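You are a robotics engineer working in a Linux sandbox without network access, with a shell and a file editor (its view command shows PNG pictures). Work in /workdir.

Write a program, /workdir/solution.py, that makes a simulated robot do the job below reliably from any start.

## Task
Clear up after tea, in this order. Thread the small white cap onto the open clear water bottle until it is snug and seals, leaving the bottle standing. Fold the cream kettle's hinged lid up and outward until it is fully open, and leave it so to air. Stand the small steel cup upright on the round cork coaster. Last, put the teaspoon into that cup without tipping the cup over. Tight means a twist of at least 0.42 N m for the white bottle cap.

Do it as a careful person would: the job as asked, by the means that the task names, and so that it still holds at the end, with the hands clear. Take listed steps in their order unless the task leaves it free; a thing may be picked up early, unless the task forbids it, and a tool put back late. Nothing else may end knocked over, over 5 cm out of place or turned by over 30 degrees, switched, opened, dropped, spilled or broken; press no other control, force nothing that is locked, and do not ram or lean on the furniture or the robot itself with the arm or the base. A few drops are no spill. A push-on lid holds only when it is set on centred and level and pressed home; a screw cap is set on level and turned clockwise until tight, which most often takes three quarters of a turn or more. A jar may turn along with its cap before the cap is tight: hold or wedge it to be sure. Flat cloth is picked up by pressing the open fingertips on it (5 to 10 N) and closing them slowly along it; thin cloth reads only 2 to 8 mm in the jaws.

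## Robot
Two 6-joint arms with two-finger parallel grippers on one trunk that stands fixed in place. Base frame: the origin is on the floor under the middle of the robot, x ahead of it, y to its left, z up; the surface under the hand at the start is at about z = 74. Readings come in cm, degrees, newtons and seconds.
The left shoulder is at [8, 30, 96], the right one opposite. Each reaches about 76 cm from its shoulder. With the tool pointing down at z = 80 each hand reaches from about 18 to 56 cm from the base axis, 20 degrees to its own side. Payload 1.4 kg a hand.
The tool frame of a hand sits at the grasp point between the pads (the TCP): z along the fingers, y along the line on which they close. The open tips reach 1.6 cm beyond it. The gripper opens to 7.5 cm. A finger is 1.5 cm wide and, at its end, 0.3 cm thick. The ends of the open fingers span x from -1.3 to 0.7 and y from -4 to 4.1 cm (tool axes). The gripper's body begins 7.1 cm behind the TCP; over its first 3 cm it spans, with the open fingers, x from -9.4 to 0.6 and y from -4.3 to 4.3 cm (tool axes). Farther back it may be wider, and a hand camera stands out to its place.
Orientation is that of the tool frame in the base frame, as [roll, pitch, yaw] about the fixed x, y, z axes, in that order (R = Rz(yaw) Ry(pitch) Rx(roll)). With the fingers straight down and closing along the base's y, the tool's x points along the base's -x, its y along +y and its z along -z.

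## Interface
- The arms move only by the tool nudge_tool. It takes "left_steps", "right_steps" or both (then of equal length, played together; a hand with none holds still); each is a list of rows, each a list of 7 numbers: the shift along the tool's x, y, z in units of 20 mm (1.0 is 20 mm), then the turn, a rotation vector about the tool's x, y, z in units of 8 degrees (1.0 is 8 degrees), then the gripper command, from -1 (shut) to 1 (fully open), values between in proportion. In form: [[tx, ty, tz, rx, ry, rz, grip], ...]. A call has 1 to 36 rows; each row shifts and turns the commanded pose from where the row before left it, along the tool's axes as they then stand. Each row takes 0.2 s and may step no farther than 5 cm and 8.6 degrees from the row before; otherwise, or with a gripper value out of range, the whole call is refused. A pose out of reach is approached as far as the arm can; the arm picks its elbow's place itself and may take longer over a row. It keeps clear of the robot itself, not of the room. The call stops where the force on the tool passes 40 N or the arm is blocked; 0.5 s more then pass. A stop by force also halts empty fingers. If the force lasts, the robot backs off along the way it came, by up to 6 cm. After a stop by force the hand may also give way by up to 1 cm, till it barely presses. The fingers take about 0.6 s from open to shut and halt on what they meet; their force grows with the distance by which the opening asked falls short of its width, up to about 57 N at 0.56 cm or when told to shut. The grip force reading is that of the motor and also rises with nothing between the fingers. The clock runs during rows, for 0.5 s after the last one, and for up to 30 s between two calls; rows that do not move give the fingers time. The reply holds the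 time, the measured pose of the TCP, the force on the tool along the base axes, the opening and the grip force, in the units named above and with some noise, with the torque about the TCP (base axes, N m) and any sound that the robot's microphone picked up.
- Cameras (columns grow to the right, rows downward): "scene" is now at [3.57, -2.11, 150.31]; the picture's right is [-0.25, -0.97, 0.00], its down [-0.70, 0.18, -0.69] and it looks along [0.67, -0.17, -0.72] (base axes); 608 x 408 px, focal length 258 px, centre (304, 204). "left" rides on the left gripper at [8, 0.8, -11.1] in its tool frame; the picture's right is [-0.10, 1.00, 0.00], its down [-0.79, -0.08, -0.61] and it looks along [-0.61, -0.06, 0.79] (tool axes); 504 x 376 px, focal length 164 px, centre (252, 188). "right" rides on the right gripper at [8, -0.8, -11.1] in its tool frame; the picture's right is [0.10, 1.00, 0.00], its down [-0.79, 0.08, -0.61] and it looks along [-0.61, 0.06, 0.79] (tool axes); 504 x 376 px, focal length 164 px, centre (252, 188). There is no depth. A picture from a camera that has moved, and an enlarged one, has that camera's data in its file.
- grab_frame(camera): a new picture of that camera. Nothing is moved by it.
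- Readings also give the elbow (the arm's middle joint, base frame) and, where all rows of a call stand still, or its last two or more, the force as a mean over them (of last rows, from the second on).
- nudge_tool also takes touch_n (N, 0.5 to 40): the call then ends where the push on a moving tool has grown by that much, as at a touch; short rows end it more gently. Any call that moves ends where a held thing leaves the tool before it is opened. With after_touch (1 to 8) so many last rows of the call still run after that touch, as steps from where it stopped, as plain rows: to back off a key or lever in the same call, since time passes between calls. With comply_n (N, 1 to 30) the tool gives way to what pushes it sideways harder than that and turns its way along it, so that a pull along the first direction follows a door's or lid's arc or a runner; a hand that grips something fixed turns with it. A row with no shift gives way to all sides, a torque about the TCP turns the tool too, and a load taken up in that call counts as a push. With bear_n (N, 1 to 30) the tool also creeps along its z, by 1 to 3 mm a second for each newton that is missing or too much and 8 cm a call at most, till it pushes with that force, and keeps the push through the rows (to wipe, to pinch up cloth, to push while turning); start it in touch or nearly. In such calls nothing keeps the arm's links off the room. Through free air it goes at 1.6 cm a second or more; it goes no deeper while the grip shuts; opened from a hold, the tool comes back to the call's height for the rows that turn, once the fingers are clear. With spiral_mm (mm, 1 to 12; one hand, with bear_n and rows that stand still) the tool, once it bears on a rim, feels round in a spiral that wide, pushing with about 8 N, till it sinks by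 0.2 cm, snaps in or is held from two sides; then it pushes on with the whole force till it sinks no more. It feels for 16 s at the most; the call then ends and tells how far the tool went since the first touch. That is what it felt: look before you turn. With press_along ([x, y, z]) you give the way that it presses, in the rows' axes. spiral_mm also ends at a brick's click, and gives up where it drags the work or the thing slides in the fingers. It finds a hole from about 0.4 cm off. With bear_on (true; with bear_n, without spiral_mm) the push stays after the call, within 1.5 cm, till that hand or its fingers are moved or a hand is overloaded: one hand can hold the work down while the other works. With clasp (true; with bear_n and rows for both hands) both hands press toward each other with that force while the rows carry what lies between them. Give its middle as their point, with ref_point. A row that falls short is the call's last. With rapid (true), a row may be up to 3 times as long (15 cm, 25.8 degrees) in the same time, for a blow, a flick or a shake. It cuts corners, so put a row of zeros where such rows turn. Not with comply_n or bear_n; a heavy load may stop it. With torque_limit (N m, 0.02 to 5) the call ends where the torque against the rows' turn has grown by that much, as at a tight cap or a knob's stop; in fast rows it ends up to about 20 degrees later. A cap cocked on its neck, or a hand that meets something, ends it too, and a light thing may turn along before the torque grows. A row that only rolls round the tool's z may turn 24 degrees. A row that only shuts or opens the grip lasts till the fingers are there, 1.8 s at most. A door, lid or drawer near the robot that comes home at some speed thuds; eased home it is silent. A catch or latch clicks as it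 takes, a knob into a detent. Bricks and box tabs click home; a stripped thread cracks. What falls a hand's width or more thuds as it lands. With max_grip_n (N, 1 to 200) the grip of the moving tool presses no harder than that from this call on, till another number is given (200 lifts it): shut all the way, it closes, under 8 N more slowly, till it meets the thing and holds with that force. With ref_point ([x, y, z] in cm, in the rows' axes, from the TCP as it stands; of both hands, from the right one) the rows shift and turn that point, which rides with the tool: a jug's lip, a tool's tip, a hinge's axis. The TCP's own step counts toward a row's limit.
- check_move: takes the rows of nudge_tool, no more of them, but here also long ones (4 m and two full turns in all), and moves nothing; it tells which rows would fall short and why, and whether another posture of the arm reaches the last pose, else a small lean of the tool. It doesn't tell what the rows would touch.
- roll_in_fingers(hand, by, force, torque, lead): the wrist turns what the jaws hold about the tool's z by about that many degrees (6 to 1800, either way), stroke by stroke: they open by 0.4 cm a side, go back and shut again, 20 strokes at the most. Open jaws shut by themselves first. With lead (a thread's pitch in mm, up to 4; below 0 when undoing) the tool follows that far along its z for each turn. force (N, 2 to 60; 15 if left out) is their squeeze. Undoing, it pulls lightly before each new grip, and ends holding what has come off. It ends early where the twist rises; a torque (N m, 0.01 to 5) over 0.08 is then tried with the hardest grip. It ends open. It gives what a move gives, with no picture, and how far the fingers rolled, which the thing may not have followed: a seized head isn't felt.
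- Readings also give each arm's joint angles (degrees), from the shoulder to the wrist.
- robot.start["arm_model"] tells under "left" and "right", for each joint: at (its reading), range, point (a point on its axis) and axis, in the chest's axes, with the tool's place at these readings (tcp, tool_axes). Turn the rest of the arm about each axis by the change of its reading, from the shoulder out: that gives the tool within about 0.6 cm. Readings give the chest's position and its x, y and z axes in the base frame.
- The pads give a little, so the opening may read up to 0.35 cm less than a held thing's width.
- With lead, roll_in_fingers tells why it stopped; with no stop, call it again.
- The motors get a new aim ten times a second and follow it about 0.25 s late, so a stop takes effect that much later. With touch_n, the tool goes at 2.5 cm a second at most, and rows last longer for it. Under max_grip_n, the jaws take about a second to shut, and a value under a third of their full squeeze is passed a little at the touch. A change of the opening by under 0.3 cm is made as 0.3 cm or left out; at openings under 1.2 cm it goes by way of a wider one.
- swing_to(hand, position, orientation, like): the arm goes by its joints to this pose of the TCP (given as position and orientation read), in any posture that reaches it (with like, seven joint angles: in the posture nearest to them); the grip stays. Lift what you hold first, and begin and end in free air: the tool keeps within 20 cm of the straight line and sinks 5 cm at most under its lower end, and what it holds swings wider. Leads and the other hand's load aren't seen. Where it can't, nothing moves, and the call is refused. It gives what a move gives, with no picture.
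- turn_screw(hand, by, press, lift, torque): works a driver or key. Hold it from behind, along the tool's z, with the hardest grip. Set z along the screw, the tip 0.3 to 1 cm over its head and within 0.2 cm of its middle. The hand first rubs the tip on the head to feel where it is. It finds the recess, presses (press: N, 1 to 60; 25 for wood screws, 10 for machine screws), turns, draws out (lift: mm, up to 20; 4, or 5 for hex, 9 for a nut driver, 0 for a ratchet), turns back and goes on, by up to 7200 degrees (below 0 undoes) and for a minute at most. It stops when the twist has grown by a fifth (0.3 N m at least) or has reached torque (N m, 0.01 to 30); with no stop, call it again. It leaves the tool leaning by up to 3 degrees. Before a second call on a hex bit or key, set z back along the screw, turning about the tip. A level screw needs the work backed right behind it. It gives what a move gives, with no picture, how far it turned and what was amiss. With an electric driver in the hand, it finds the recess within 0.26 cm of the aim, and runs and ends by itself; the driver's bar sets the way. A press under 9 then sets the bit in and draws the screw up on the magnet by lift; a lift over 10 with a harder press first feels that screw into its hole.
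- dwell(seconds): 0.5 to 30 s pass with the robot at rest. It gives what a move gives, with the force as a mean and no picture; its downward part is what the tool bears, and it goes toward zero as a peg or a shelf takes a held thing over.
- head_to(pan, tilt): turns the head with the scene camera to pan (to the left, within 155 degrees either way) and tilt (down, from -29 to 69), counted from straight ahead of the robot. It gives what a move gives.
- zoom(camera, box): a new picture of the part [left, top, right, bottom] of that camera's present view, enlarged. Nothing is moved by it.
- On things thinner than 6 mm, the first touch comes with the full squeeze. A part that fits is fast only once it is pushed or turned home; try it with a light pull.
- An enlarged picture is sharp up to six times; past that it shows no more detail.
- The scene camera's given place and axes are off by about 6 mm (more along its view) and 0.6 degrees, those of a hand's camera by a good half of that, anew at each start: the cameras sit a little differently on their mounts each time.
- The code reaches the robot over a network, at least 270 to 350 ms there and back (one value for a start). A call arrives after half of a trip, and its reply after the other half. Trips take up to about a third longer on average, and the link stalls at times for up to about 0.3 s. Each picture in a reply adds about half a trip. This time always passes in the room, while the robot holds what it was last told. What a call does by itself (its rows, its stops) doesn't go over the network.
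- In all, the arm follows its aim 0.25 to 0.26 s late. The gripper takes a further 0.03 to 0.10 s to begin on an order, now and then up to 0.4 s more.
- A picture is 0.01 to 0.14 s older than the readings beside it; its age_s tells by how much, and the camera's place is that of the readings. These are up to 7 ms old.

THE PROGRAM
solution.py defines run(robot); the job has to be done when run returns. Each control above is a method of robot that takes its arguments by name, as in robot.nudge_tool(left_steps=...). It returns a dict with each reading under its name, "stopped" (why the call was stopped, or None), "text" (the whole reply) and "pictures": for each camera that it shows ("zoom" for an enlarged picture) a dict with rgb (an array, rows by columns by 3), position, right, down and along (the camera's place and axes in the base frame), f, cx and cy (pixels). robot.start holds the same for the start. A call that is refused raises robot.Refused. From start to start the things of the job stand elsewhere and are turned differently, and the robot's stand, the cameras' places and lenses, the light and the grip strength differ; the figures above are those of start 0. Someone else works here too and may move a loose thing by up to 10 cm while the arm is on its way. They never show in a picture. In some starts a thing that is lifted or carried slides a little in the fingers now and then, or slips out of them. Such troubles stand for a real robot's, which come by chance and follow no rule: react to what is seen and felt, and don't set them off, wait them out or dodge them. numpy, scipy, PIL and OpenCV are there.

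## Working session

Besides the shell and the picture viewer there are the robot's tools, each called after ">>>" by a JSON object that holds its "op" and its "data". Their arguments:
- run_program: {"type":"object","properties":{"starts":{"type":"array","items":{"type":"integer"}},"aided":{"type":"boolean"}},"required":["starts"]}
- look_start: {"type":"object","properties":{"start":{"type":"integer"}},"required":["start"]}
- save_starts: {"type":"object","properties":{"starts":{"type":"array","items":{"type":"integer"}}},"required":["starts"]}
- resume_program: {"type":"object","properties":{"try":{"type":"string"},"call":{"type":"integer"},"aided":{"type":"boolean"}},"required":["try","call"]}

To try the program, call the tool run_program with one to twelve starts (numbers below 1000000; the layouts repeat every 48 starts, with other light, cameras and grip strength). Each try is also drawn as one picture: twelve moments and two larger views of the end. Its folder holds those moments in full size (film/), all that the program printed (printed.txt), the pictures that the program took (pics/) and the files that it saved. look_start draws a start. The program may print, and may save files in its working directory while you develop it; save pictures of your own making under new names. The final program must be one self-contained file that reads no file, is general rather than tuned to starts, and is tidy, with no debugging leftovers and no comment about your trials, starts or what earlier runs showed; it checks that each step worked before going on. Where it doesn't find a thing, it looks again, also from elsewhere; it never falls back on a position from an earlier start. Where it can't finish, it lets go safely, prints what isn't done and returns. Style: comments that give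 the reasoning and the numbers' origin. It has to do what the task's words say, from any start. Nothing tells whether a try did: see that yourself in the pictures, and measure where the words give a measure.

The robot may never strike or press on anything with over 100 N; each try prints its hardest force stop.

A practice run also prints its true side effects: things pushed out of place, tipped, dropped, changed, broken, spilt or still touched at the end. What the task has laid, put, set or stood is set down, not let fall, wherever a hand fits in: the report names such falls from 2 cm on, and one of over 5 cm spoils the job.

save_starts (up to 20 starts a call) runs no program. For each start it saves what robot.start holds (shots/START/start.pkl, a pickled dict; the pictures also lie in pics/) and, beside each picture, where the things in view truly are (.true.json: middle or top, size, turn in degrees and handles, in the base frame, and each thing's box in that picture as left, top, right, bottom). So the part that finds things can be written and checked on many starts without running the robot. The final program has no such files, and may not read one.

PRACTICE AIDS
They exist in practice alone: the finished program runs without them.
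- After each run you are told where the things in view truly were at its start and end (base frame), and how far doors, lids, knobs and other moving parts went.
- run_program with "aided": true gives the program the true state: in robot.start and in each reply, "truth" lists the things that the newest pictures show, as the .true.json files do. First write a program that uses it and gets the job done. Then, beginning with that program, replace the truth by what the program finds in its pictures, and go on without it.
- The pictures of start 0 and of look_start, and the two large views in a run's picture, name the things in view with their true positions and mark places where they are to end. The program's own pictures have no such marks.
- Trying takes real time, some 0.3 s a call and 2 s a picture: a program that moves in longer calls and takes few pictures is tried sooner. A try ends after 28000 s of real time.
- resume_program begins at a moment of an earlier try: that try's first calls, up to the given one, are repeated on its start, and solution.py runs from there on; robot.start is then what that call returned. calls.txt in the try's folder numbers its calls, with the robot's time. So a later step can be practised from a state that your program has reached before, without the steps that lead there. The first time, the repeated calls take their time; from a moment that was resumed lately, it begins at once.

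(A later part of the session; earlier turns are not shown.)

View /workdir/dev/v.png

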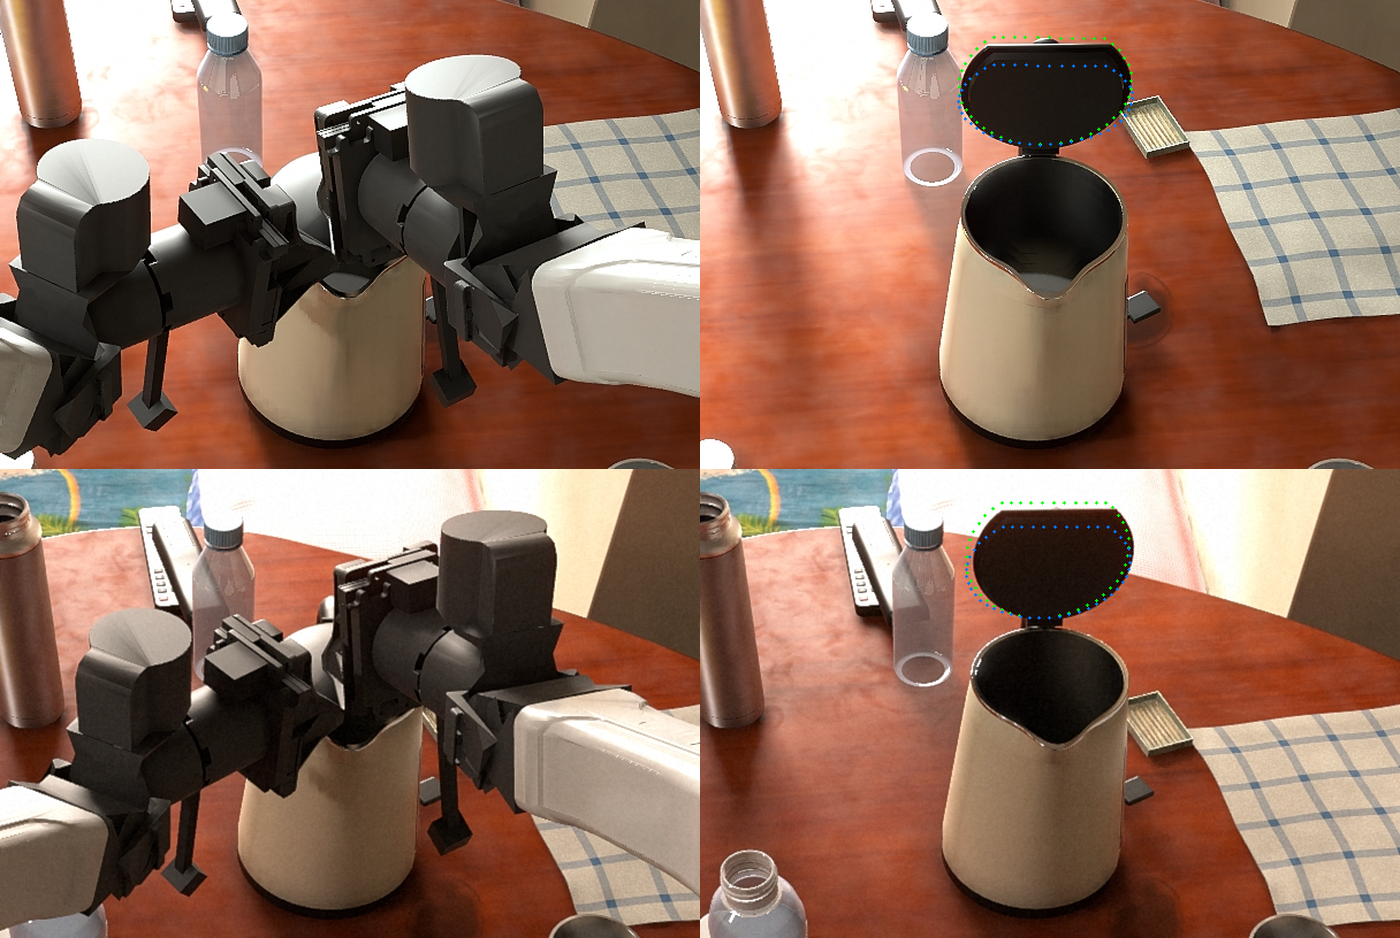

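```bash
cd /workdir && wc -l dev/src/*.py && cat dev/src/0*.py dev/src/10_geometry.py dev/src/20_arm.py
```

```text
   13 dev/src/00_head.py
  114 dev/src/10_geometry.py
   89 dev/src/20_arm.py
  147 dev/src/30_view.py
  170 dev/src/40_things.py
  251 dev/src/50_hand.py
  112 dev/src/60_rig.py
   61 dev/src/65_find.py
  111 dev/src/70_bottle.py
   62 dev/src/75_kettle.py
   48 dev/src/90_debug.py
 1178 total
"""Clear up after tea: cap the bottle, open the kettle, cup on coaster, spoon in cup.

Lengths are in cm in the base frame; angles are in degrees unless a line says otherwise.
"""
from functools import cached_property

import cv2
import numpy as np
from scipy.optimize import least_squares
from scipy.sparse.csgraph import dijkstra
from scipy.spatial.distance import cdist
from scipy.spatial.transform import Rotation


# ---------------------------------------------------------------------------- geometry

TABLE = 74.0
UP = np.array([0.0, 0.0, 1.0])
SIDE = {"left": 1.0, "right": -1.0}
OTHER = {"left": "right", "right": "left"}


def about(axis, angle):
    """Rotation matrices about coordinate axis 0, 1 or 2; angle may be an array."""
    angle = np.radians(angle)
    i, j = (axis + 1) % 3, (axis + 2) % 3
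    R = np.zeros(np.shape(angle) + (3, 3))
    R[..., axis, axis] = 1
    R[..., i, i] = R[..., j, j] = np.cos(angle)
    R[..., j, i] = np.sin(angle)
    R[..., i, j] = -np.sin(angle)
    return R


def turned(vector):
    """Rotation matrix of a rotation vector."""
    return Rotation.from_rotvec(vector, degrees=True).as_matrix()


def turn_of(R):
    """Rotation vector of a rotation matrix."""
    return Rotation.from_matrix(R).as_rotvec(degrees=True)


def aim(heading, lean=0.0, bank=0.0):
    """Tool axes with the fingers down, tipped toward `heading` by `lean` and sideways by `bank`.

    Without bank the jaws close along a level line, across the heading.
    """
    return about(2, heading) @ about(0, bank) @ about(1, 180 - np.asarray(lean, float))


def level(heading):
    """Level unit vectors that point along the headings."""
    return about(2, heading)[..., 0]


def bearing(vector):
    return np.degrees(np.arctan2(vector[..., 1], vector[..., 0]))


def wrap(angle):
    return (angle + 180) % 360 - 180


def ramp(value, zero, one):
    """0 at `zero`, 1 at `one`, straight in between."""
    return np.clip((value - zero) / (one - zero), 0, 1)


def grid(*values):
    """All combinations of the values, as one flat array for each."""
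    return [v.ravel().astype(float) for v in np.meshgrid(*values, indexing="ij")]


class Pose:
    """A frame (or an array of frames): origin p and axes R."""

    def __init__(self, p, R):
        self.p, self.R = np.asarray(p, float), np.asarray(R, float)

    def __matmul__(self, other):
        return Pose(self.at(other.p), self.R @ other.R)

    def __getitem__(self, index):
        return Pose(np.broadcast_to(self.p, self.R.shape[:-1])[index], self.R[index])

    def at(self, local):
        """Where a point given in this frame lies."""
        return self.p + (self.R @ np.asarray(local, float)[..., None])[..., 0]

    def inverse(self):
        back = np.swapaxes(self.R, -1, -2)
        return Pose(-(back @ self.p[..., None])[..., 0], back)

    def shifted(self, by):
        return Pose(self.p + by, self.R)

    def corrected(self, error):
        """Shifted by error[:3] and turned about its origin by the rotation vector error[3:]."""
        return Pose(self.p + error[:3], turned(error[3:]) @ self.R)

    def error_to(self, other):
        return np.r_[other.p - self.p, turn_of(other.R @ self.R.T)]

    def distance(self, other, per_degree=0.1):
        error = self.error_to(other)
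        return max(np.linalg.norm(error[:3]), per_degree * np.linalg.norm(error[3:]))

    def swung(self, pivot, R):
        """Turned by R about the point `pivot`."""
        return Pose(pivot + (R @ (self.p - pivot)[..., None])[..., 0], R @ self.R)


def placing(local, point, R):
    """The pose with axes R that puts its own point `local` on `point`."""
    return Pose(point - R @ np.asarray(local, float), R)



def between_poses(poses, step, turn):
    """The poses with as many more between them as keep each step within `step` cm and `turn` degrees."""
    path = [poses[0]]
    for here, there in zip(poses, poses[1:]):
        count = max(1, int(np.ceil(here.distance(there, step / turn) / step)))
        path += [here.corrected(here.error_to(there) * k / count) for k in range(1, count + 1)]
    return path

# ---------------------------------------------------------------------------- arm model

# Link lengths and joint ranges as in robot.start["arm_model"]. The joints used here are heading,
# shoulder, elbow, wrist pitch, wrist yaw (0 is straight) and roll.
ARM_BASE = {hand: np.array([6.0, 30.0 * side, 96.0]) for hand, side in SIDE.items()}
SHOULDER, UPPER_ARM, WRIST = 2.0, 26.4, 7.4
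FOREARM = np.array([-6.0, 0.0, 24.5])
HAND = np.array([4.4, 0.0, 16.6])
ELBOW_STRAIGHT = np.degrees(np.arctan2(-FOREARM[0], FOREARM[2]))
JOINT_LOW = np.array([-140, -88, ELBOW_STRAIGHT, -88, -88, -118])
JOINT_HIGH = np.array([140, 118, 175, 88, 88, 118])
OPEN = 7.5


def links(hand, q):
    """Shoulder, elbow, wrist pitch point, wrist yaw frame and tool frame at the joint angles q."""
    q = np.asarray(q, float)
    plane = about(2, q[..., 0])
    shoulder = ARM_BASE[hand] + SHOULDER * plane[..., 0]
    elbow = shoulder + UPPER_ARM * (plane @ about(1, q[..., 1]))[..., 2]
    wrist = elbow + plane @ about(1, q[..., 1] + q[..., 2]) @ FOREARM
    R = plane @ about(1, q[..., 1] + q[..., 2] + q[..., 3])
    yaw = Pose(wrist + WRIST * R[..., 2], R)
    R = R @ about(0, q[..., 4]) @ about(2, q[..., 5])
    return shoulder, elbow, wrist, yaw, Pose(yaw.p + R @ HAND, R)


def forward(hand, q):
    return links(hand, q)[-1]


def inverse(hand, tool):
    """Joint angles (elbow up) for tool poses. Out of reach, the elbow angle leaves its range."""
    centre = tool.p - tool.R @ HAND - ARM_BASE[hand]
    heading = bearing(centre)
    M = about(2, -heading) @ tool.R
    pitch = np.arctan2(M[..., 0, 2], M[..., 2, 2]) % (2 * np.pi)
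    out = np.hypot(centre[..., 0], centre[..., 1]) - SHOULDER - WRIST * np.sin(pitch)
    up = centre[..., 2] - WRIST * np.cos(pitch)
    fore = np.linalg.norm(FOREARM)
    cosine = (out ** 2 + up ** 2 - UPPER_ARM ** 2 - fore ** 2) / (2 * UPPER_ARM * fore)
    bend = np.sign(1 - cosine) * np.arccos(np.clip(1 - np.abs(1 - cosine), -1, 1))
    shoulder = np.degrees(np.arctan2(out, up) - np.arctan2(fore * np.sin(bend), UPPER_ARM + fore * np.cos(bend)))
    elbow = np.degrees(bend) + ELBOW_STRAIGHT
    return np.stack([heading, shoulder, elbow, np.degrees(pitch) - shoulder - elbow,
                     -np.degrees(np.arcsin(np.clip(M[..., 1, 2], -1, 1))),
                     np.degrees(np.arctan2(M[..., 1, 0], M[..., 1, 1]))], -1)


def slack(q):
    """Degrees left to the nearest end of a joint's range."""
    return np.minimum(q - JOINT_LOW, JOINT_HIGH - q).min(-1)


# The hand as balls (x, y, z, radius in tool axes), from the given outline and from side views.
# A finger's y counts outward from its pad.
FINGER_BALLS = np.array([[-0.3, 0.2, 0.9, 0.7], [-0.5, 0.5, -0.6, 1.0], [-1.2, 0.9, -2.4, 1.5],
                         [-2.3, 1.4, -4.8, 2.2], [-1.6, 1.6, -7.8, 2.2], [-6.4, 1.2, -8.4, 2.4]])
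FINGER_COUNT = 8  # the first so many of an arm's balls are the fingers proper
PALM_BALLS = np.array([[-2.2, 0, -9.0, 3.0], [-6.6, 0, -9.0, 3.0], [-4.4, 0, -12.5, 3.3], [-4.4, 0, -16.6, 3.5],
                       [1.0, 0, -12.5, 1.3], [3.5, 0, -12.3, 1.3], [6.0, 0, -12.1, 1.3], [8.6, 0, -11.9, 2.1]])


def arm_balls(hand, q, gap, load=None):
    """Middles and radii of balls that cover an arm; `load` adds balls that ride with the tool."""
    shoulder, elbow, wrist, yaw, tool = links(hand, q)
    finger = FINGER_BALLS + [0, gap / 2, 0, 0]
    fingers = np.stack([finger, finger * [1, -1, 1, 1]], 1).reshape(-1, 4)
    riding = np.vstack([fingers, PALM_BALLS] + ([] if load is None else [load]))
    along = [wrist + (elbow - wrist) * t for t in (0, 0.2, 0.4, 0.6, 0.8, 1)]
    along += [elbow + (shoulder - elbow) * t for t in (0.25, 0.5, 0.75, 1)]
    along += [yaw.at([-6.3, 0, 0]), yaw.at([-5.5, 0, -4.0])]  # the wrist yaw motor
    radii = [4.3, 4, 4, 4, 4.5, 5.5, 4.5, 4.5, 4.5, 5.5, 4.0, 3.5]
    middles = tool.p[..., None, :] + riding[:, :3] @ np.swapaxes(tool.R, -1, -2)
    return np.concatenate([middles, np.stack(along, -2)], -2), np.r_[riding[:, 3], radii]


def gap_to_posts(points, posts):
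    """Distance from each point to the nearest of some upright cylinders (x, y, radius, top)."""
    x, y, radius, top = np.transpose(posts)
    aside = np.hypot(points[..., :1] - x, points[..., 1:2] - y) - radius
    above = points[..., 2:] - top
    return (np.hypot(np.maximum(aside, 0), np.maximum(above, 0)) + np.minimum(np.maximum(aside, above), 0)).min(-1)


def gap_to_balls(points, middles, radii):
    """Distance from each point to an arm, less 1 cm: the robot refuses to come very near itself."""
    return (cdist(points.reshape(-1, 3), middles) - radii).min(-1).reshape(points.shape[:-1]) - 1.0
```

```bash
cd /workdir && cat dev/src/30_view.py dev/src/40_things.py
```

```text
# ---------------------------------------------------------------------------- pictures

# What a hand's camera sees of the hand itself (tool axes; a finger's y counts outward from its pad).
FINGER_OUTLINE = np.array([[0.5, -0.15, 1.9], [0.5, 0.55, 1.9], [-1.2, -0.15, 1.6], [-5.5, -0.15, -5.0],
                           [0.7, -0.15, -7.0], [0.7, 3.4, -6.5], [0.7, 3.4, -8.5]])
PALM_OUTLINE = np.array([[x, y, z] for x in (0.7, -9.4) for y in (-5.5, 5.5) for z in (-7.0, -14.0)])


class View:
    """A picture with its camera pose (axes: right, down, along)."""

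    def __init__(self, picture):
        self.rgb = np.asarray(picture["rgb"])
        self.f = picture["f"]
        self.centre = np.array([picture["cx"], picture["cy"]])
        axes = np.column_stack([picture["right"], picture["down"], picture["along"]])
        self.given = self.pose = Pose(picture["position"], Rotation.from_matrix(axes).as_matrix())
        self.size = np.array(self.rgb.shape[1::-1])
        self.seen = np.ones(self.rgb.shape[:2], np.float32)  # 0 where the robot is in the way
        # Ratios of the colours don't change in shadow; the 6 tames the grain in dark places.
        log = np.log(cv2.GaussianBlur(self.rgb.astype(np.float32), (0, 0), 0.7) + 6)
        self.tint = np.dstack([log[..., 0] - log[..., 1], log[..., 1] - log[..., 2], log[..., 1]])
        self.pale = log[..., 2] - log[..., 0]  # every thing of the job is less red than the wood
        reddish = self.tint[(self.tint[..., 0] > 0.6) & (self.tint[..., 2] > 2.8)]
        self.wood_seen = len(reddish) > 5000
        self.wood_tint = np.median(reddish, 0) if self.wood_seen else np.array([0.85, 0.6, 3.7], np.float32)

    def project(self, points, pose=None):
        pose = pose or self.pose
        local = (np.asarray(points) - pose.p) @ pose.R
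        pixels = self.centre + self.f * local[..., :2] / np.maximum(local[..., 2:], 0.5)
        return np.where(local[..., 2:] > 0.5, pixels, -1e4)

    def hit(self, pixels, height, pose=None):
        """Where the rays through the pixels meet a level plane."""
        pose = pose or self.pose
        flat = (np.asarray(pixels, float) - self.centre) / self.f
        rays = np.concatenate([flat, np.ones_like(flat[..., :1])], -1) @ pose.R.T
        return pose.p + rays * (height - pose.p[2]) / np.minimum(rays[..., 2:], -1e-3)

    def hide_balls(self, middles, radii):
        depth = (middles - self.pose.p) @ self.pose.R[:, 2]
        for pixel, radius, away in zip(self.project(middles), radii, depth):
            if away > 2 * radius and np.abs(pixel).max() < 5000:
                cv2.circle(self.seen, tuple(int(v) for v in pixel), int(1.15 * self.f * radius / away), 0, -1)

    def hide_own_hand(self, tool, gap):
        finger = FINGER_OUTLINE + [0, gap / 2, 0]
        for corners in (finger, finger * [1, -1, 1], PALM_OUTLINE):
            pixels = np.clip(self.project(tool.at(corners)), -5000, 5000)
            cv2.fillConvexPoly(self.seen, cv2.convexHull(pixels.astype(np.int32)), 0)

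    @cached_property
    def colours(self):
        """How well each pixel fits each material, 0 to 1.

        Red, yellow and light are counted from the table's own colour, which takes out the camera's
        cast. Typical values: cork -0.5, -0.1, 0.8; cream -0.6, -0.3, 0.9; steel -0.7, -0.45, 0.1;
        lid -0.8, -0.5, 0.4; bottle -0.8, -0.55, 1.1; cap -0.8, -0.55, 1.7.
        """
        red, yellow, light = np.moveaxis(self.tint - self.wood_tint, -1, 0)
        wood = ramp(red, -0.45, -0.22)
        grey = ramp(red, -0.4, -0.6) * ramp(yellow, -0.22, -0.38)
        cream = ramp(red, -0.35, -0.5) * ramp(yellow, -0.52, -0.43) * ramp(light, 0.0, 0.4)
        return {"wood": wood, "other": 1 - wood, "grey": grey, "cream": cream, "lid": (1 - wood) * (1 - cream),
                "cork": ramp(red, -0.22, -0.36) * ramp(red, -0.75, -0.62) * ramp(yellow, -0.38, -0.24),
                "dark": grey * ramp(light, 1.3, 0.8),
                "clear": grey * ramp(yellow, -0.35, -0.47) * ramp(light, 0.2, 0.6),
                "white": grey * ramp(light, 0.9, 1.4)}


def sample(image, pixels):
    """The image's values at the pixels (any shape of array), 0 outside it."""
    flat = np.asarray(pixels, np.float32).reshape(-1, 2) - 0.5
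    rows = np.pad(flat, ((0, -len(flat) % 512), (0, 0))).reshape(-1, 512, 2)
    values = cv2.remap(np.asarray(image, np.float32), rows, None, cv2.INTER_LINEAR)
    return values.ravel()[:len(flat)].reshape(np.shape(pixels)[:-1])


def blur(image, sigma):
    return cv2.GaussianBlur(image, (0, 0), sigma)


# The table top as a chart of 2.5 mm cells.
CELL = 0.25
CHART = np.stack(np.meshgrid(np.arange(12, 92, CELL), np.arange(-60, 60, CELL), [TABLE], indexing="ij"), -1)[:, :, 0]


def grain(view, pose=None):
    """The wood grain that a view shows, laid on the chart, and the cells where it shows it."""
    pixels = view.project(CHART, pose)
    bare = cv2.erode((view.colours["wood"] * view.seen > 0.5).astype(np.uint8), np.ones((3, 3), np.uint8))
    shown = (sample(bare, pixels) > 0.99).astype(np.float32)
    light = sample(np.log(view.rgb[..., :2].sum(-1, dtype=np.float32) + 10), pixels)

    def mean(values, sigma):
        return blur(values * shown, sigma) / (blur(shown, sigma) + 1e-4)

    streaks = (mean(light, 0.8) - mean(light, 3.5)) * shown
    return np.clip(streaks / (np.sqrt(mean(streaks ** 2, 6)) + 2e-3), -2.5, 2.5), shown


def match_grain(chart, view, pose, half, reach):
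    """Pixels of a view and the table points that they show, found by correlating patches of grain."""
    known, known_shown = chart
    streaks, shown = grain(view, pose)
    box = (2 * half + 1,) * 2
    usable = (cv2.blur(shown, box) > 0.8) & (cv2.blur(known_shown, box) > 0.6)
    edge = half + reach
    pixels, points = [], []
    for i, j in np.argwhere(usable[edge:-edge:10, edge:-edge:10]) * 10 + edge:
        fit = cv2.matchTemplate(known[i - edge:i + edge + 1, j - edge:j + edge + 1],
                                streaks[i - half:i + half + 1, j - half:j + half + 1], cv2.TM_CCORR_NORMED)
        a, b = np.unravel_index(fit.argmax(), fit.shape)
        if min(a, b) > 0 and max(a, b) < 2 * reach and fit[a, b] > 0.4:
            tops = [0.5 * (v[0] - v[2]) / min(v[0] - 2 * v[1] + v[2], -1e-6)
                    for v in (fit[a - 1:a + 2, b], fit[a, b - 1:b + 2])]
            pixels.append(view.project(CHART[i, j], pose))
            points.append(CHART[i, j] + CELL * np.array([a - reach + tops[0], b - reach + tops[1], 0]))
    return np.reshape(pixels, (-1, 2)), np.reshape(points, (-1, 3))


def register(chart, view, rough):
    """A camera's true pose from the grain, with the matches that agree; None if too few do.

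    `rough` is for a pose that may be off by several degrees, which is up to 6 cm on the table.
    """
    rounds = [(14, 26, (2.0, 1.0, 0.5))] * rough + [(14, 8, (0.5, 0.2)), (12, 3, (0.1,))]
    spread = np.array([2, 2, 2, 6, 6, 6]) * (1.0 if rough else 0.25)
    error = np.zeros(6)
    for half, reach, scales in rounds:
        pixels, points = match_grain(chart, view, view.pose.corrected(error), half, reach)
        if len(pixels) < 25:
            return None

        def misses(e):
            return (view.hit(pixels, TABLE, view.pose.corrected(e)) - points)[:, :2]

        for scale in scales:
            error = least_squares(lambda e: np.r_[misses(e).ravel(), scale * e / spread], error,
                                  loss="cauchy", f_scale=scale).x
    good = np.linalg.norm(misses(error), axis=1) < 0.15
    if good.sum() < 25 or good.mean() < 0.5:
        return None
    return view.pose.corrected(error), pixels[good], points[good]



# ---------------------------------------------------------------------------- things

def ring(radius, z, x=0.0, length=None):
    """Points round a level circle, or round an ellipse with the half `length` along x."""
    return level(np.arange(0, 360, 7.5)) * [length or radius, radius, 0] + [x, 0, z]


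def lathe(*profile):
    return np.vstack([ring(radius, z) for radius, z in profile])


def mirrored(*points):
    return np.vstack([points, np.array(points) * [1, -1, 1]])


class Shape:
    """A thing's look in its own frame (origin under its middle, x along its heading).

    Its outline is that of convex `pieces`; `posts` (x, radius, height) cover it as an obstacle.
    It is searched for by the `colour` that lies `inset` inside the outline of its `mark`.
    """

    def __init__(self, colour, pieces, posts, mark=None, inset=0.5, is_round=True):
        self.colour, self.pieces, self.posts = colour, pieces, posts
        self.mark, self.inset, self.is_round = mark or pieces, inset, is_round


# All sizes were measured in calibrated close-ups.
BOTTLE_HEIGHT, CAP_HEIGHT, CUP_HEIGHT, CUP_RADIUS, COASTER_HEIGHT = 17.9, 1.7, 5.2, 3.9, 0.6
NECK = lathe((2.0, 15.2), (1.95, BOTTLE_HEIGHT))
BOTTLE = Shape("clear", [lathe((3.15, 0), (3.47, 0.8), (3.52, 12.8), (3.24, 14.0), (2.64, 15.2)), NECK],
               [(0, 3.45, 14.5), (0, 2.2, BOTTLE_HEIGHT + 0.4)])
CAP = Shape("white", [lathe((2.18, 0), (2.18, CAP_HEIGHT))], [(0, 2.2, CAP_HEIGHT)])
COASTER = Shape("cork", [lathe((5.0, 0), (5.0, COASTER_HEIGHT))], [(0, 5.0, COASTER_HEIGHT)])
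# The cup's outer wall mirrors what it stands on, so only its rim and inside show.
CUP = Shape("grey", [ring(CUP_RADIUS, CUP_HEIGHT)], [(0, CUP_RADIUS, CUP_HEIGHT)])
SPOON = Shape("other", [mirrored([-7, 0.3, 0.3], [-6.6, 0.47, 0.3], [-4, 0.42, 0.6]),
                        mirrored([-4, 0.42, 0.6], [2.4, 0.22, 1.2]), ring(1.45, 1.2, 4.65, 2.35)],
              [(-5.5, 1.5, 0.8), (-2.5, 1.5, 1.2), (0.5, 1.5, 1.4), (4.6, 2.4, 1.4)], inset=0.25, is_round=False)
# The kettle heads from its spout to its handle, which is a tube round the given (x, z).
KNOB, HINGE = np.array([-1.25, 0, 22.3]), np.array([6.25, 0, 19.9])
HANDLE = np.vstack([lathe((0.4, -1.1), (0.9, -0.7), (1.18, 0), (0.9, 0.7), (0.4, 1.1)) + [x, 0, z]
                    for x, z in ((6.5, 18.5), (9.9, 18.5), (11.7, 17.4), (12.4, 15), (12.6, 7), (11.5, 5.3), (8, 4.4))])
KETTLE = Shape("lid", [lathe((8.0, 1.65), (7.95, 3.0), (6.0, 20.2)), HANDLE],
               [(0, 8.0, 6), (0, 7.5, 13), (0, 6.7, 21), (-6.3, 2.4, 20), (KNOB[0], 1.4, 23.1), (10, 4.0, 20)],
               mark=[ring(6.0, 20.0), mirrored([-8.2, 0.5, 19.6], [-4.5, 3.9, 19.6]), HANDLE[HANDLE[:, 2] > 16]],
               is_round=False)

SHAPES = {"kettle": KETTLE, "bottle": BOTTLE, "coaster": COASTER, "cup": CUP, "spoon": SPOON, "cap": CAP}

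# The ways in which a thing on the table can be off, each scaled by how far it may be.
ON_TABLE = np.diag([3.0, 3.0, 0, 0, 0, 20.0])


def hulls(view, pieces):
    return [piece[cv2.convexHull(view.project(piece).astype(np.float32), returnPoints=False).ravel()]
            for piece in pieces]


def outline(view, pieces, spacing):
    """Points along the outline that the view has of convex pieces, and the outward normals there."""
    rims = hulls(view, pieces)
    points, normals = [], []
    for rim in rims:
        edges = np.roll(rim, -1, 0) - rim
        across = np.cross(edges, rim - view.pose.p)
        run = np.r_[0, np.cumsum(np.linalg.norm(across, axis=1) / np.linalg.norm(rim - view.pose.p, axis=1))]
        at = np.arange(spacing / 2, run[-1], spacing)
        k = np.searchsorted(run, at) - 1
        along = rim[k] + edges[k] * ((at - run[k]) / np.diff(run)[k])[:, None]
        outward = across[k] / np.linalg.norm(across[k], axis=1, keepdims=True)
        free = np.ones(len(at), bool)
        for other in rims:
            if other is not rim:
                walls = np.cross(np.roll(other, -1, 0) - other, other - view.pose.p)
                free &= ((along + 0.1 * outward - view.pose.p) @ walls.T > 0).any(1)
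        points.append(along[free])
        normals.append(outward[free])
    return np.vstack(points), np.vstack(normals)


class Thing:
    """A shape at a pose; `fit` is the share of its visible outline that the pictures confirmed."""

    def __init__(self, shape, pose, fit=0.0, shown=0.0):
        self.shape, self.pose, self.fit, self.shown = shape, pose, fit, shown

    @property
    def p(self):
        return self.pose.p

    @property
    def is_there(self):
        return self.fit > 0.6 and self.shown > 0.25

    def pieces(self):
        return [self.pose.at(piece) for piece in self.shape.pieces]

    def points(self):
        return np.vstack(self.pieces())

    def posts(self):
        return [(*self.pose.at([x, 0, 0])[:2], radius, self.p[2] + height) for x, radius, height in self.shape.posts]

    def hide(self, view):
        """Masks it in a view, so that it isn't taken for the edge of something else."""
        for x, y, radius, top in self.posts():
            pixels = view.project(lathe((radius, self.p[2]), (radius, top)) + [x, y, 0])
            if np.abs(pixels).max() < 9000:
                cv2.fillConvexPoly(view.seen, cv2.convexHull(pixels.astype(np.int32)), 0)

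    def edges(self, view, reach):
        """The outline's visible points and normals, and how far outward the picture has its edge there."""
        points, normals = outline(view, self.pieces(), 0.25)
        steps = np.linspace(-1.5, 1.5, 37) * reach
        pixels = view.project(points[:, None] + steps[:, None] * normals[:, None])
        pale, seen = sample(view.pale, pixels), sample(view.seen, pixels) > 0.99
        window = np.r_[np.ones(3), 0, -np.ones(3)] / 3
        drop = cv2.filter2D(pale, -1, window[None], borderType=cv2.BORDER_REPLICATE)
        drop *= cv2.erode(seen.astype(np.uint8), np.ones((1, 7), np.uint8))
        best = (drop * np.exp(-0.25 * (steps / reach) ** 2)).argmax(1)
        near = np.maximum(drop, 0) ** 2 * (np.abs(np.arange(37) - best[:, None]) <= 3)
        offset = near @ steps / (near.sum(1) + 1e-9)
        shown = seen[:, 14:23].all(1)
        return points[shown], normals[shown], np.where(drop.max(1) > 0.12, offset, 9.0)[shown], shown.mean()

    def fitted(self, views, ways=ON_TABLE, reach=1.0):
        """The thing moved along `ways` till its outline lies on the edges in the views."""
        thing, amounts = self, np.zeros(len(ways))
        for reach in np.maximum(reach * np.array([1, 1, 0.6, 0.4, 0.25, 0.25]), 0.25):
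            *found, shown = zip(*(thing.edges(view, reach) for view in views))
            points, normals, offsets = (np.concatenate(part) for part in found)
            slopes = np.hstack([normals, np.radians(np.cross(points - thing.p, normals))]) @ ways.T
            change = np.zeros(len(ways))
            for scale in reach * np.array([1.5, 0.8, 0.4, 0.25, 0.25]):
                weights = (offsets < 9) / (1 + ((offsets - slopes @ change) / scale) ** 2) ** 2 / 0.15 ** 2
                change = np.linalg.solve(slopes.T * weights @ slopes + np.eye(len(ways)),
                                         slopes.T * weights @ offsets - amounts)
            amounts += change
            agree = np.abs(offsets - slopes @ change) < 0.15
            thing = Thing(self.shape, self.pose.corrected(amounts @ ways), agree.sum() / max(len(agree), 20), max(shown))
        return thing


def scan(view, shape, spots, count=3):
    """The likeliest few places for a shape among the spots: its colour inside its outline, none outside."""
    colour = view.colours[shape.colour]
    middle = spots.mean(0)
    facing = bearing(middle - view.pose.p)
    points, normals = outline(view, [Pose(middle, about(2, facing)).at(piece) for piece in shape.mark], 0.8)
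    inner, outer = ((points + way * normals - middle) @ about(2, facing) for way in (-shape.inset, 0.6))
    core = view.project(spots + inner[:, 2].mean() * UP)
    spots = spots[sample(colour, core) + 1 - sample(view.seen, core) > 0.3]
    turns = [0] if shape.is_round else np.arange(0, 360, 6.0)
    scores = np.zeros((len(turns), len(spots)))
    for k, turn in enumerate(turns if len(spots) else []):
        poses = Pose(spots[:, None], about(2, bearing(spots - view.pose.p) + turn)[:, None])
        inside, outside = view.project(poses.at(inner)), view.project(poses.at(outer))
        seen = sample(view.seen, inside) * sample(view.seen, outside)
        contrast = sample(colour, inside) - sample(colour, outside)
        scores[k] = (contrast * seen).sum(1) / np.maximum(seen.sum(1), 0.7 * len(inner))
    best = []
    while len(best) < count and scores.size and scores.max() > 0.15:
        k, n = np.unravel_index(scores.argmax(), scores.shape)
        heading = bearing(spots[n] - view.pose.p) + turns[k]
        best.append(Thing(shape, Pose(spots[n], about(2, heading)), scores[k, n]))
        scores[:, np.linalg.norm(spots - spots[n], axis=1) < 3] = 0
    return best
```

```bash
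cd /workdir && cat dev/src/50_hand.py
```

```text
# ---------------------------------------------------------------------------- one arm

class Setback(Exception):
    """An attempt didn't work; the step looks again and starts over."""


# What parts an arm from its readings: six joint offsets, the shift and tilt of its base, the wrist's
# sag at a level hand, and the shift and turn of its camera. The spreads follow the robot's data.
ERROR_USUAL = np.r_[np.zeros(11), 0.5, np.zeros(6)]
ERROR_SPREAD = np.array([1, 1, 1, 3, 3, 3, 0.8, 0.8, 0.2, 0.8, 0.8, 0.15, 0.3, 0.3, 0.3, 0.35, 0.35, 0.35])
# Measured on the joints: the lag (degrees) at which each begins to move, and its stiffness (N m a degree).
FRICTION = np.array([0.2, 0.6, 0.42, 0.38, 0.27, 0.27])
STIFFNESS = np.array([1.4, 1.4, 1.4, 0.18, 0.18, 0.18])


class Arm:
    """Moves one arm in true coordinates, that is, with its calibrated errors taken out."""

    def __init__(self, rig, hand):
        self.rig, self.hand = rig, hand
        self.errors = ERROR_USUAL.copy()
        self.mount = self.read.inverse() @ View(rig.readings["pictures"][hand]).given
        self.sightings = []  # joint angles, view, pixels and table points of each registered picture
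        self.command, self.grip = self.read, 1.0
        self.load = None  # balls (tool axes) of what the hand carries
        self.busy = False  # the hand holds something

    @property
    def read(self):
        angles = self.rig.readings[self.hand + "_orientation"]
        return Pose(self.rig.readings[self.hand + "_position"],
                    Rotation.from_euler("xyz", angles, degrees=True).as_matrix())

    @property
    def q(self):
        return inverse(self.hand, self.read)

    @property
    def pose(self):
        return self.true_pose(self.q)

    @property
    def gap(self):
        return self.rig.readings[self.hand + "_finger_gap"]

    @property
    def force(self):
        return np.array(self.rig.readings[self.hand + "_force"])

    def base(self, errors):
        R = turned([errors[9], errors[10], 0])
        return Pose(ARM_BASE[self.hand] + errors[6:9] - R @ ARM_BASE[self.hand], R)

    @staticmethod
    def offsets(q, errors):
        sag = errors[11] * np.sin(np.radians(q[..., 1:4].sum(-1, keepdims=True)))
        return errors[:6] + sag * np.eye(6)[3]

    def true_pose(self, q, errors=None):
        errors = self.errors if errors is None else errors
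        return self.base(errors) @ forward(self.hand, q + self.offsets(q, errors))

    def camera(self, q, errors=None):
        errors = self.errors if errors is None else errors
        return self.true_pose(q, errors) @ self.mount.corrected(errors[12:])

    def joints(self, pose):
        """The joint readings at which the tool truly has this pose."""
        q = inverse(self.hand, self.base(self.errors).inverse() @ pose)
        return q - self.offsets(q, self.errors)

    def slack(self, q):
        """Room to the ends of the joints' ranges, for the motors and for the links alike."""
        return np.minimum(slack(q), slack(q + self.offsets(q, self.errors)))

    def balls(self, q=None, gap=None, load=None):
        q = self.q if q is None else q
        middles, radii = arm_balls(self.hand, q + self.offsets(q, self.errors), self.gap if gap is None else gap,
                                   self.load if load is None else load)
        return self.base(self.errors).at(middles), radii

    def room(self, q, gap=None, load=None, but=(), touch=(), other_arm=None):
        """Clearance of the arm at joint angles q from the table, the other arm and the known things.

        Things named in `but` don't count; those in `touch`, and the "table", don't count for the fingers.
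        """
        middles, radii = self.balls(q, gap, load)
        is_finger = np.arange(len(radii)) < FINGER_COUNT
        gaps = {name: gap_to_posts(middles, thing.posts()) for name, thing in self.rig.things.items() if name not in but}
        gaps["table"] = middles[..., 2] - TABLE
        gaps["arm"] = gap_to_balls(middles, *(other_arm or self.rig.arms[OTHER[self.hand]].balls()))
        return np.min([gap - radii + 3.0 * is_finger * (name in touch) for name, gap in gaps.items()], 0).min(-1)

    def margin(self, poses, **how):
        """How safe true poses are, in cm of room; past 2 degrees left in a joint, 2 more count as 1 cm."""
        q = self.joints(poses)
        return np.minimum(self.room(q, **how), self.slack(q) / 2 - 1)

    def follow(self, way, push=None, **options):
        """Takes the joints through the readings `way`, a row each; returns why it was stopped, or None.

        Each joint's command runs ahead of it by its friction, and by what it takes to `push`.
        """
        last, commands = self.q, []
        lead = np.clip(inverse(self.hand, self.command) - last, -FRICTION, FRICTION)
        for q in way:
            lead, last = np.clip(lead + 8 * (q - last), -FRICTION, FRICTION), q
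            commands.append(forward(self.hand, q + lead + (0 if push is None else self.give(q, push))))
        return self.send(commands, **options)

    def send(self, commands, **options):
        """Plays commanded poses as rows; returns why it was stopped, or None."""
        longer = 3 if options.get("rapid") else 1
        path = between_poses([self.command] + commands, 4.7 * longer, 8.2 * longer)
        for first in range(0, len(path) - 1, 36):
            part = path[first:first + 37]
            rows = [[*(a.R.T @ (b.p - a.p) / 2).tolist(), *(turn_of(a.R.T @ b.R) / 8).tolist(), self.grip]
                    for a, b in zip(part, part[1:])]
            stopped = self.rig.call("nudge_tool", **{self.hand + "_steps": rows}, **options)["stopped"]
            self.command = part[-1]
            if stopped:  # both arms are then held where they are; after a touch, this one stays on its path
                for arm in self.rig.arms.values():
                    arm.command = arm.read
                nearest = min(between_poses(part, 0.1, 0.5), key=self.read.distance)
                if "the measured one" not in stopped and self.read.distance(nearest) < 0.9:
                    self.command = nearest
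                return stopped
        return None

    def give(self, q, push):
        """How far the joints give under a force (N) and a torque (N m) of the tool, in base axes."""
        here = forward(self.hand, q)
        slopes = np.array([here.error_to(forward(self.hand, q + 0.1 * step)) * 10 for step in np.eye(6)])
        return slopes @ (np.asarray(push) * np.repeat([np.degrees(0.01), 1], 3)) / STIFFNESS

    def pushing(self, q, force):
        """The command that makes the tool, held at joint angles q, push with this force."""
        return forward(self.hand, q + self.give(q, np.r_[force, 0, 0, 0]))

    def slide(self, *poses, step=1.5, turn=5.0, **options):
        """Straight through true poses, by at most `step` cm and `turn` degrees in 0.2 s."""
        return self.follow([self.joints(pose) for pose in between_poses([self.pose, *poses], step, turn)[1:]], **options)

    def glide(self, way, **options):
        """Follows a way through free air. There, how the joints lag shows where the command truly lies."""
        before = way[-2] if len(way) > 1 else self.q
        if self.follow(way, **options):
            raise Setback(f"the {self.hand} hand met something")
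        lead = inverse(self.hand, self.command) - self.q
        moving = (np.abs(way[-1] - before) > 0.3) & (np.abs(self.q - before) > 0.15)
        lead = np.where(moving, (lead + FRICTION * np.sign(way[-1] - before)) / 2, lead)
        self.command = forward(self.hand, self.q + np.clip(lead, -FRICTION - 0.2, FRICTION + 0.2))

    def reach(self, pose, within=0.12, step=1.5, **options):
        """Straight through free air to a true pose. The motors scatter by about 1 mm, so it may take tries."""
        for _ in range(6):
            self.glide([self.joints(on) for on in between_poses([self.pose, pose], step, 5.0)[1:]], **options)
            if self.pose.distance(pose) < within:
                break
            options = {}

    def jaws(self, gap, squeeze=None):
        """Sets the opening; with `squeeze` (N) the jaws shut and hold with that force."""
        self.grip = float(np.clip(2 * gap / OPEN - 1, -1, 1))
        options = {} if squeeze is None else {"max_grip_n": squeeze}
        self.rig.call("nudge_tool", **{self.hand + "_steps": [[0.0] * 6 + [self.grip]]}, **options)

    def route(self, goal):
        """Joint angles along a clear way to the joint angles `goal`, or None.

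        The way is the shortest through a cloud of random postures, whose links are checked only
        as they are needed. It keeps 2.5 cm clear, less near an end that has less.
        """
        ends = np.array([self.q, goal])
        end_room, end_points = self.room(ends), self.true_pose(ends).p

        def clear(q):
            away = np.linalg.norm(self.true_pose(q).p[:, None] - end_points, axis=-1)
            return self.room(q) >= np.minimum(2.5, (end_room - 0.25 + 0.15 * away).min(-1))

        def between(a, b):
            return np.linspace(a, b, int(np.abs(b - a).max() / 2.5) + 2)

        if clear(between(*ends)).all():
            return between(*ends)
        rng = np.random.default_rng(0)
        for spread, count in ((1.0, 300), (2.0, 900)):
            share = np.clip(rng.uniform(-0.3, 1.3, (count, 1)), 0, 1)
            cloud = ends[0] + share * (ends[1] - ends[0])
            cloud += spread * rng.normal(size=(count, 6)) * rng.uniform(0.2, 1, (count, 1)) * [12, 16, 16, 16, 10, 15]
            tips = self.true_pose(cloud).p
            # Over the part of the table whose things are known, and not toward the robot's own trunk.
            fit = (self.slack(cloud) > 2) & (tips[:, 0] > 20) & (np.abs(tips[:, 1]) < 45) & clear(cloud)
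            nodes = np.vstack([ends, cloud[fit]])
            cost = np.linalg.norm((nodes[:, None] - nodes) * [1, 1, 0.7, 0.5, 0.4, 0.25], axis=-1) ** 1.15
            checked = set()
            for _ in range(400):
                length, before = dijkstra(cost, indices=1, return_predecessors=True)
                if not np.isfinite(length[0]):
                    break
                way = [0]
                while way[-1] != 1:
                    way.append(before[way[-1]])
                legs = list(zip(way, way[1:]))
                blocked = [leg for leg in legs if leg not in checked and not clear(between(*nodes[list(leg)])).all()]
                if not blocked:
                    return np.vstack([between(*nodes[list(leg)]) for leg in legs])
                checked.update(legs)
                for a, b in blocked:
                    cost[a, b] = cost[b, a] = 0
        return None

    def travel(self, pose, step=3.0):
        """Goes to a pose in free air, round whatever is in the way."""
        way = self.route(self.joints(pose))
        if way is None:
            raise Setback(f"no clear way for the {self.hand} hand")
        path, kept = forward(self.hand, way), [0]
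        for k in range(1, len(way) - 1):
            if path[kept[-1]].distance(path[k + 1], per_degree=step / 7) > step:
                kept.append(k)
        self.glide(way[kept[1:] + [len(way) - 1]])
        if self.pose.distance(pose) > 0.4:
            self.reach(pose, within=0.4)

    def park(self):
        """Back and outward, where the arm hides nothing on the table from the head."""
        pose = Pose([27, 38 * SIDE[self.hand], 97], aim(15 * SIDE[self.hand]))
        if self.pose.distance(pose) > 3:
            self.travel(pose)

    def grain_misses(self, errors, ground=None):
        """How far, under these errors, the registered pictures' grain lies from where it belongs."""
        cameras = self.camera(np.array([seen[0] for seen in self.sightings]), errors)
        misses = []
        for k, (_, view, pixels, points) in enumerate(self.sightings):
            points = points if ground is None else ground(points)
            # The angle is what is measured: 1 mm at 20 cm is about what the model leaves over.
            scale = 0.005 * np.linalg.norm(points - cameras.p[k], axis=1, keepdims=True) + 0.1
            misses.append(((view.hit(pixels, TABLE, cameras[k]) - points)[:, :2] / scale).ravel())
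        return misses

    def refit(self):
        """Fits the errors to all registered pictures; the newest, nearest to the work, counts most."""
        def misses(errors):
            *older, newest = self.grain_misses(errors)
            return np.concatenate(older + [2.5 * newest, (errors - ERROR_USUAL) / ERROR_SPREAD])

        self.errors = least_squares(misses, self.errors, x_scale=ERROR_SPREAD, max_nfev=6).x
```

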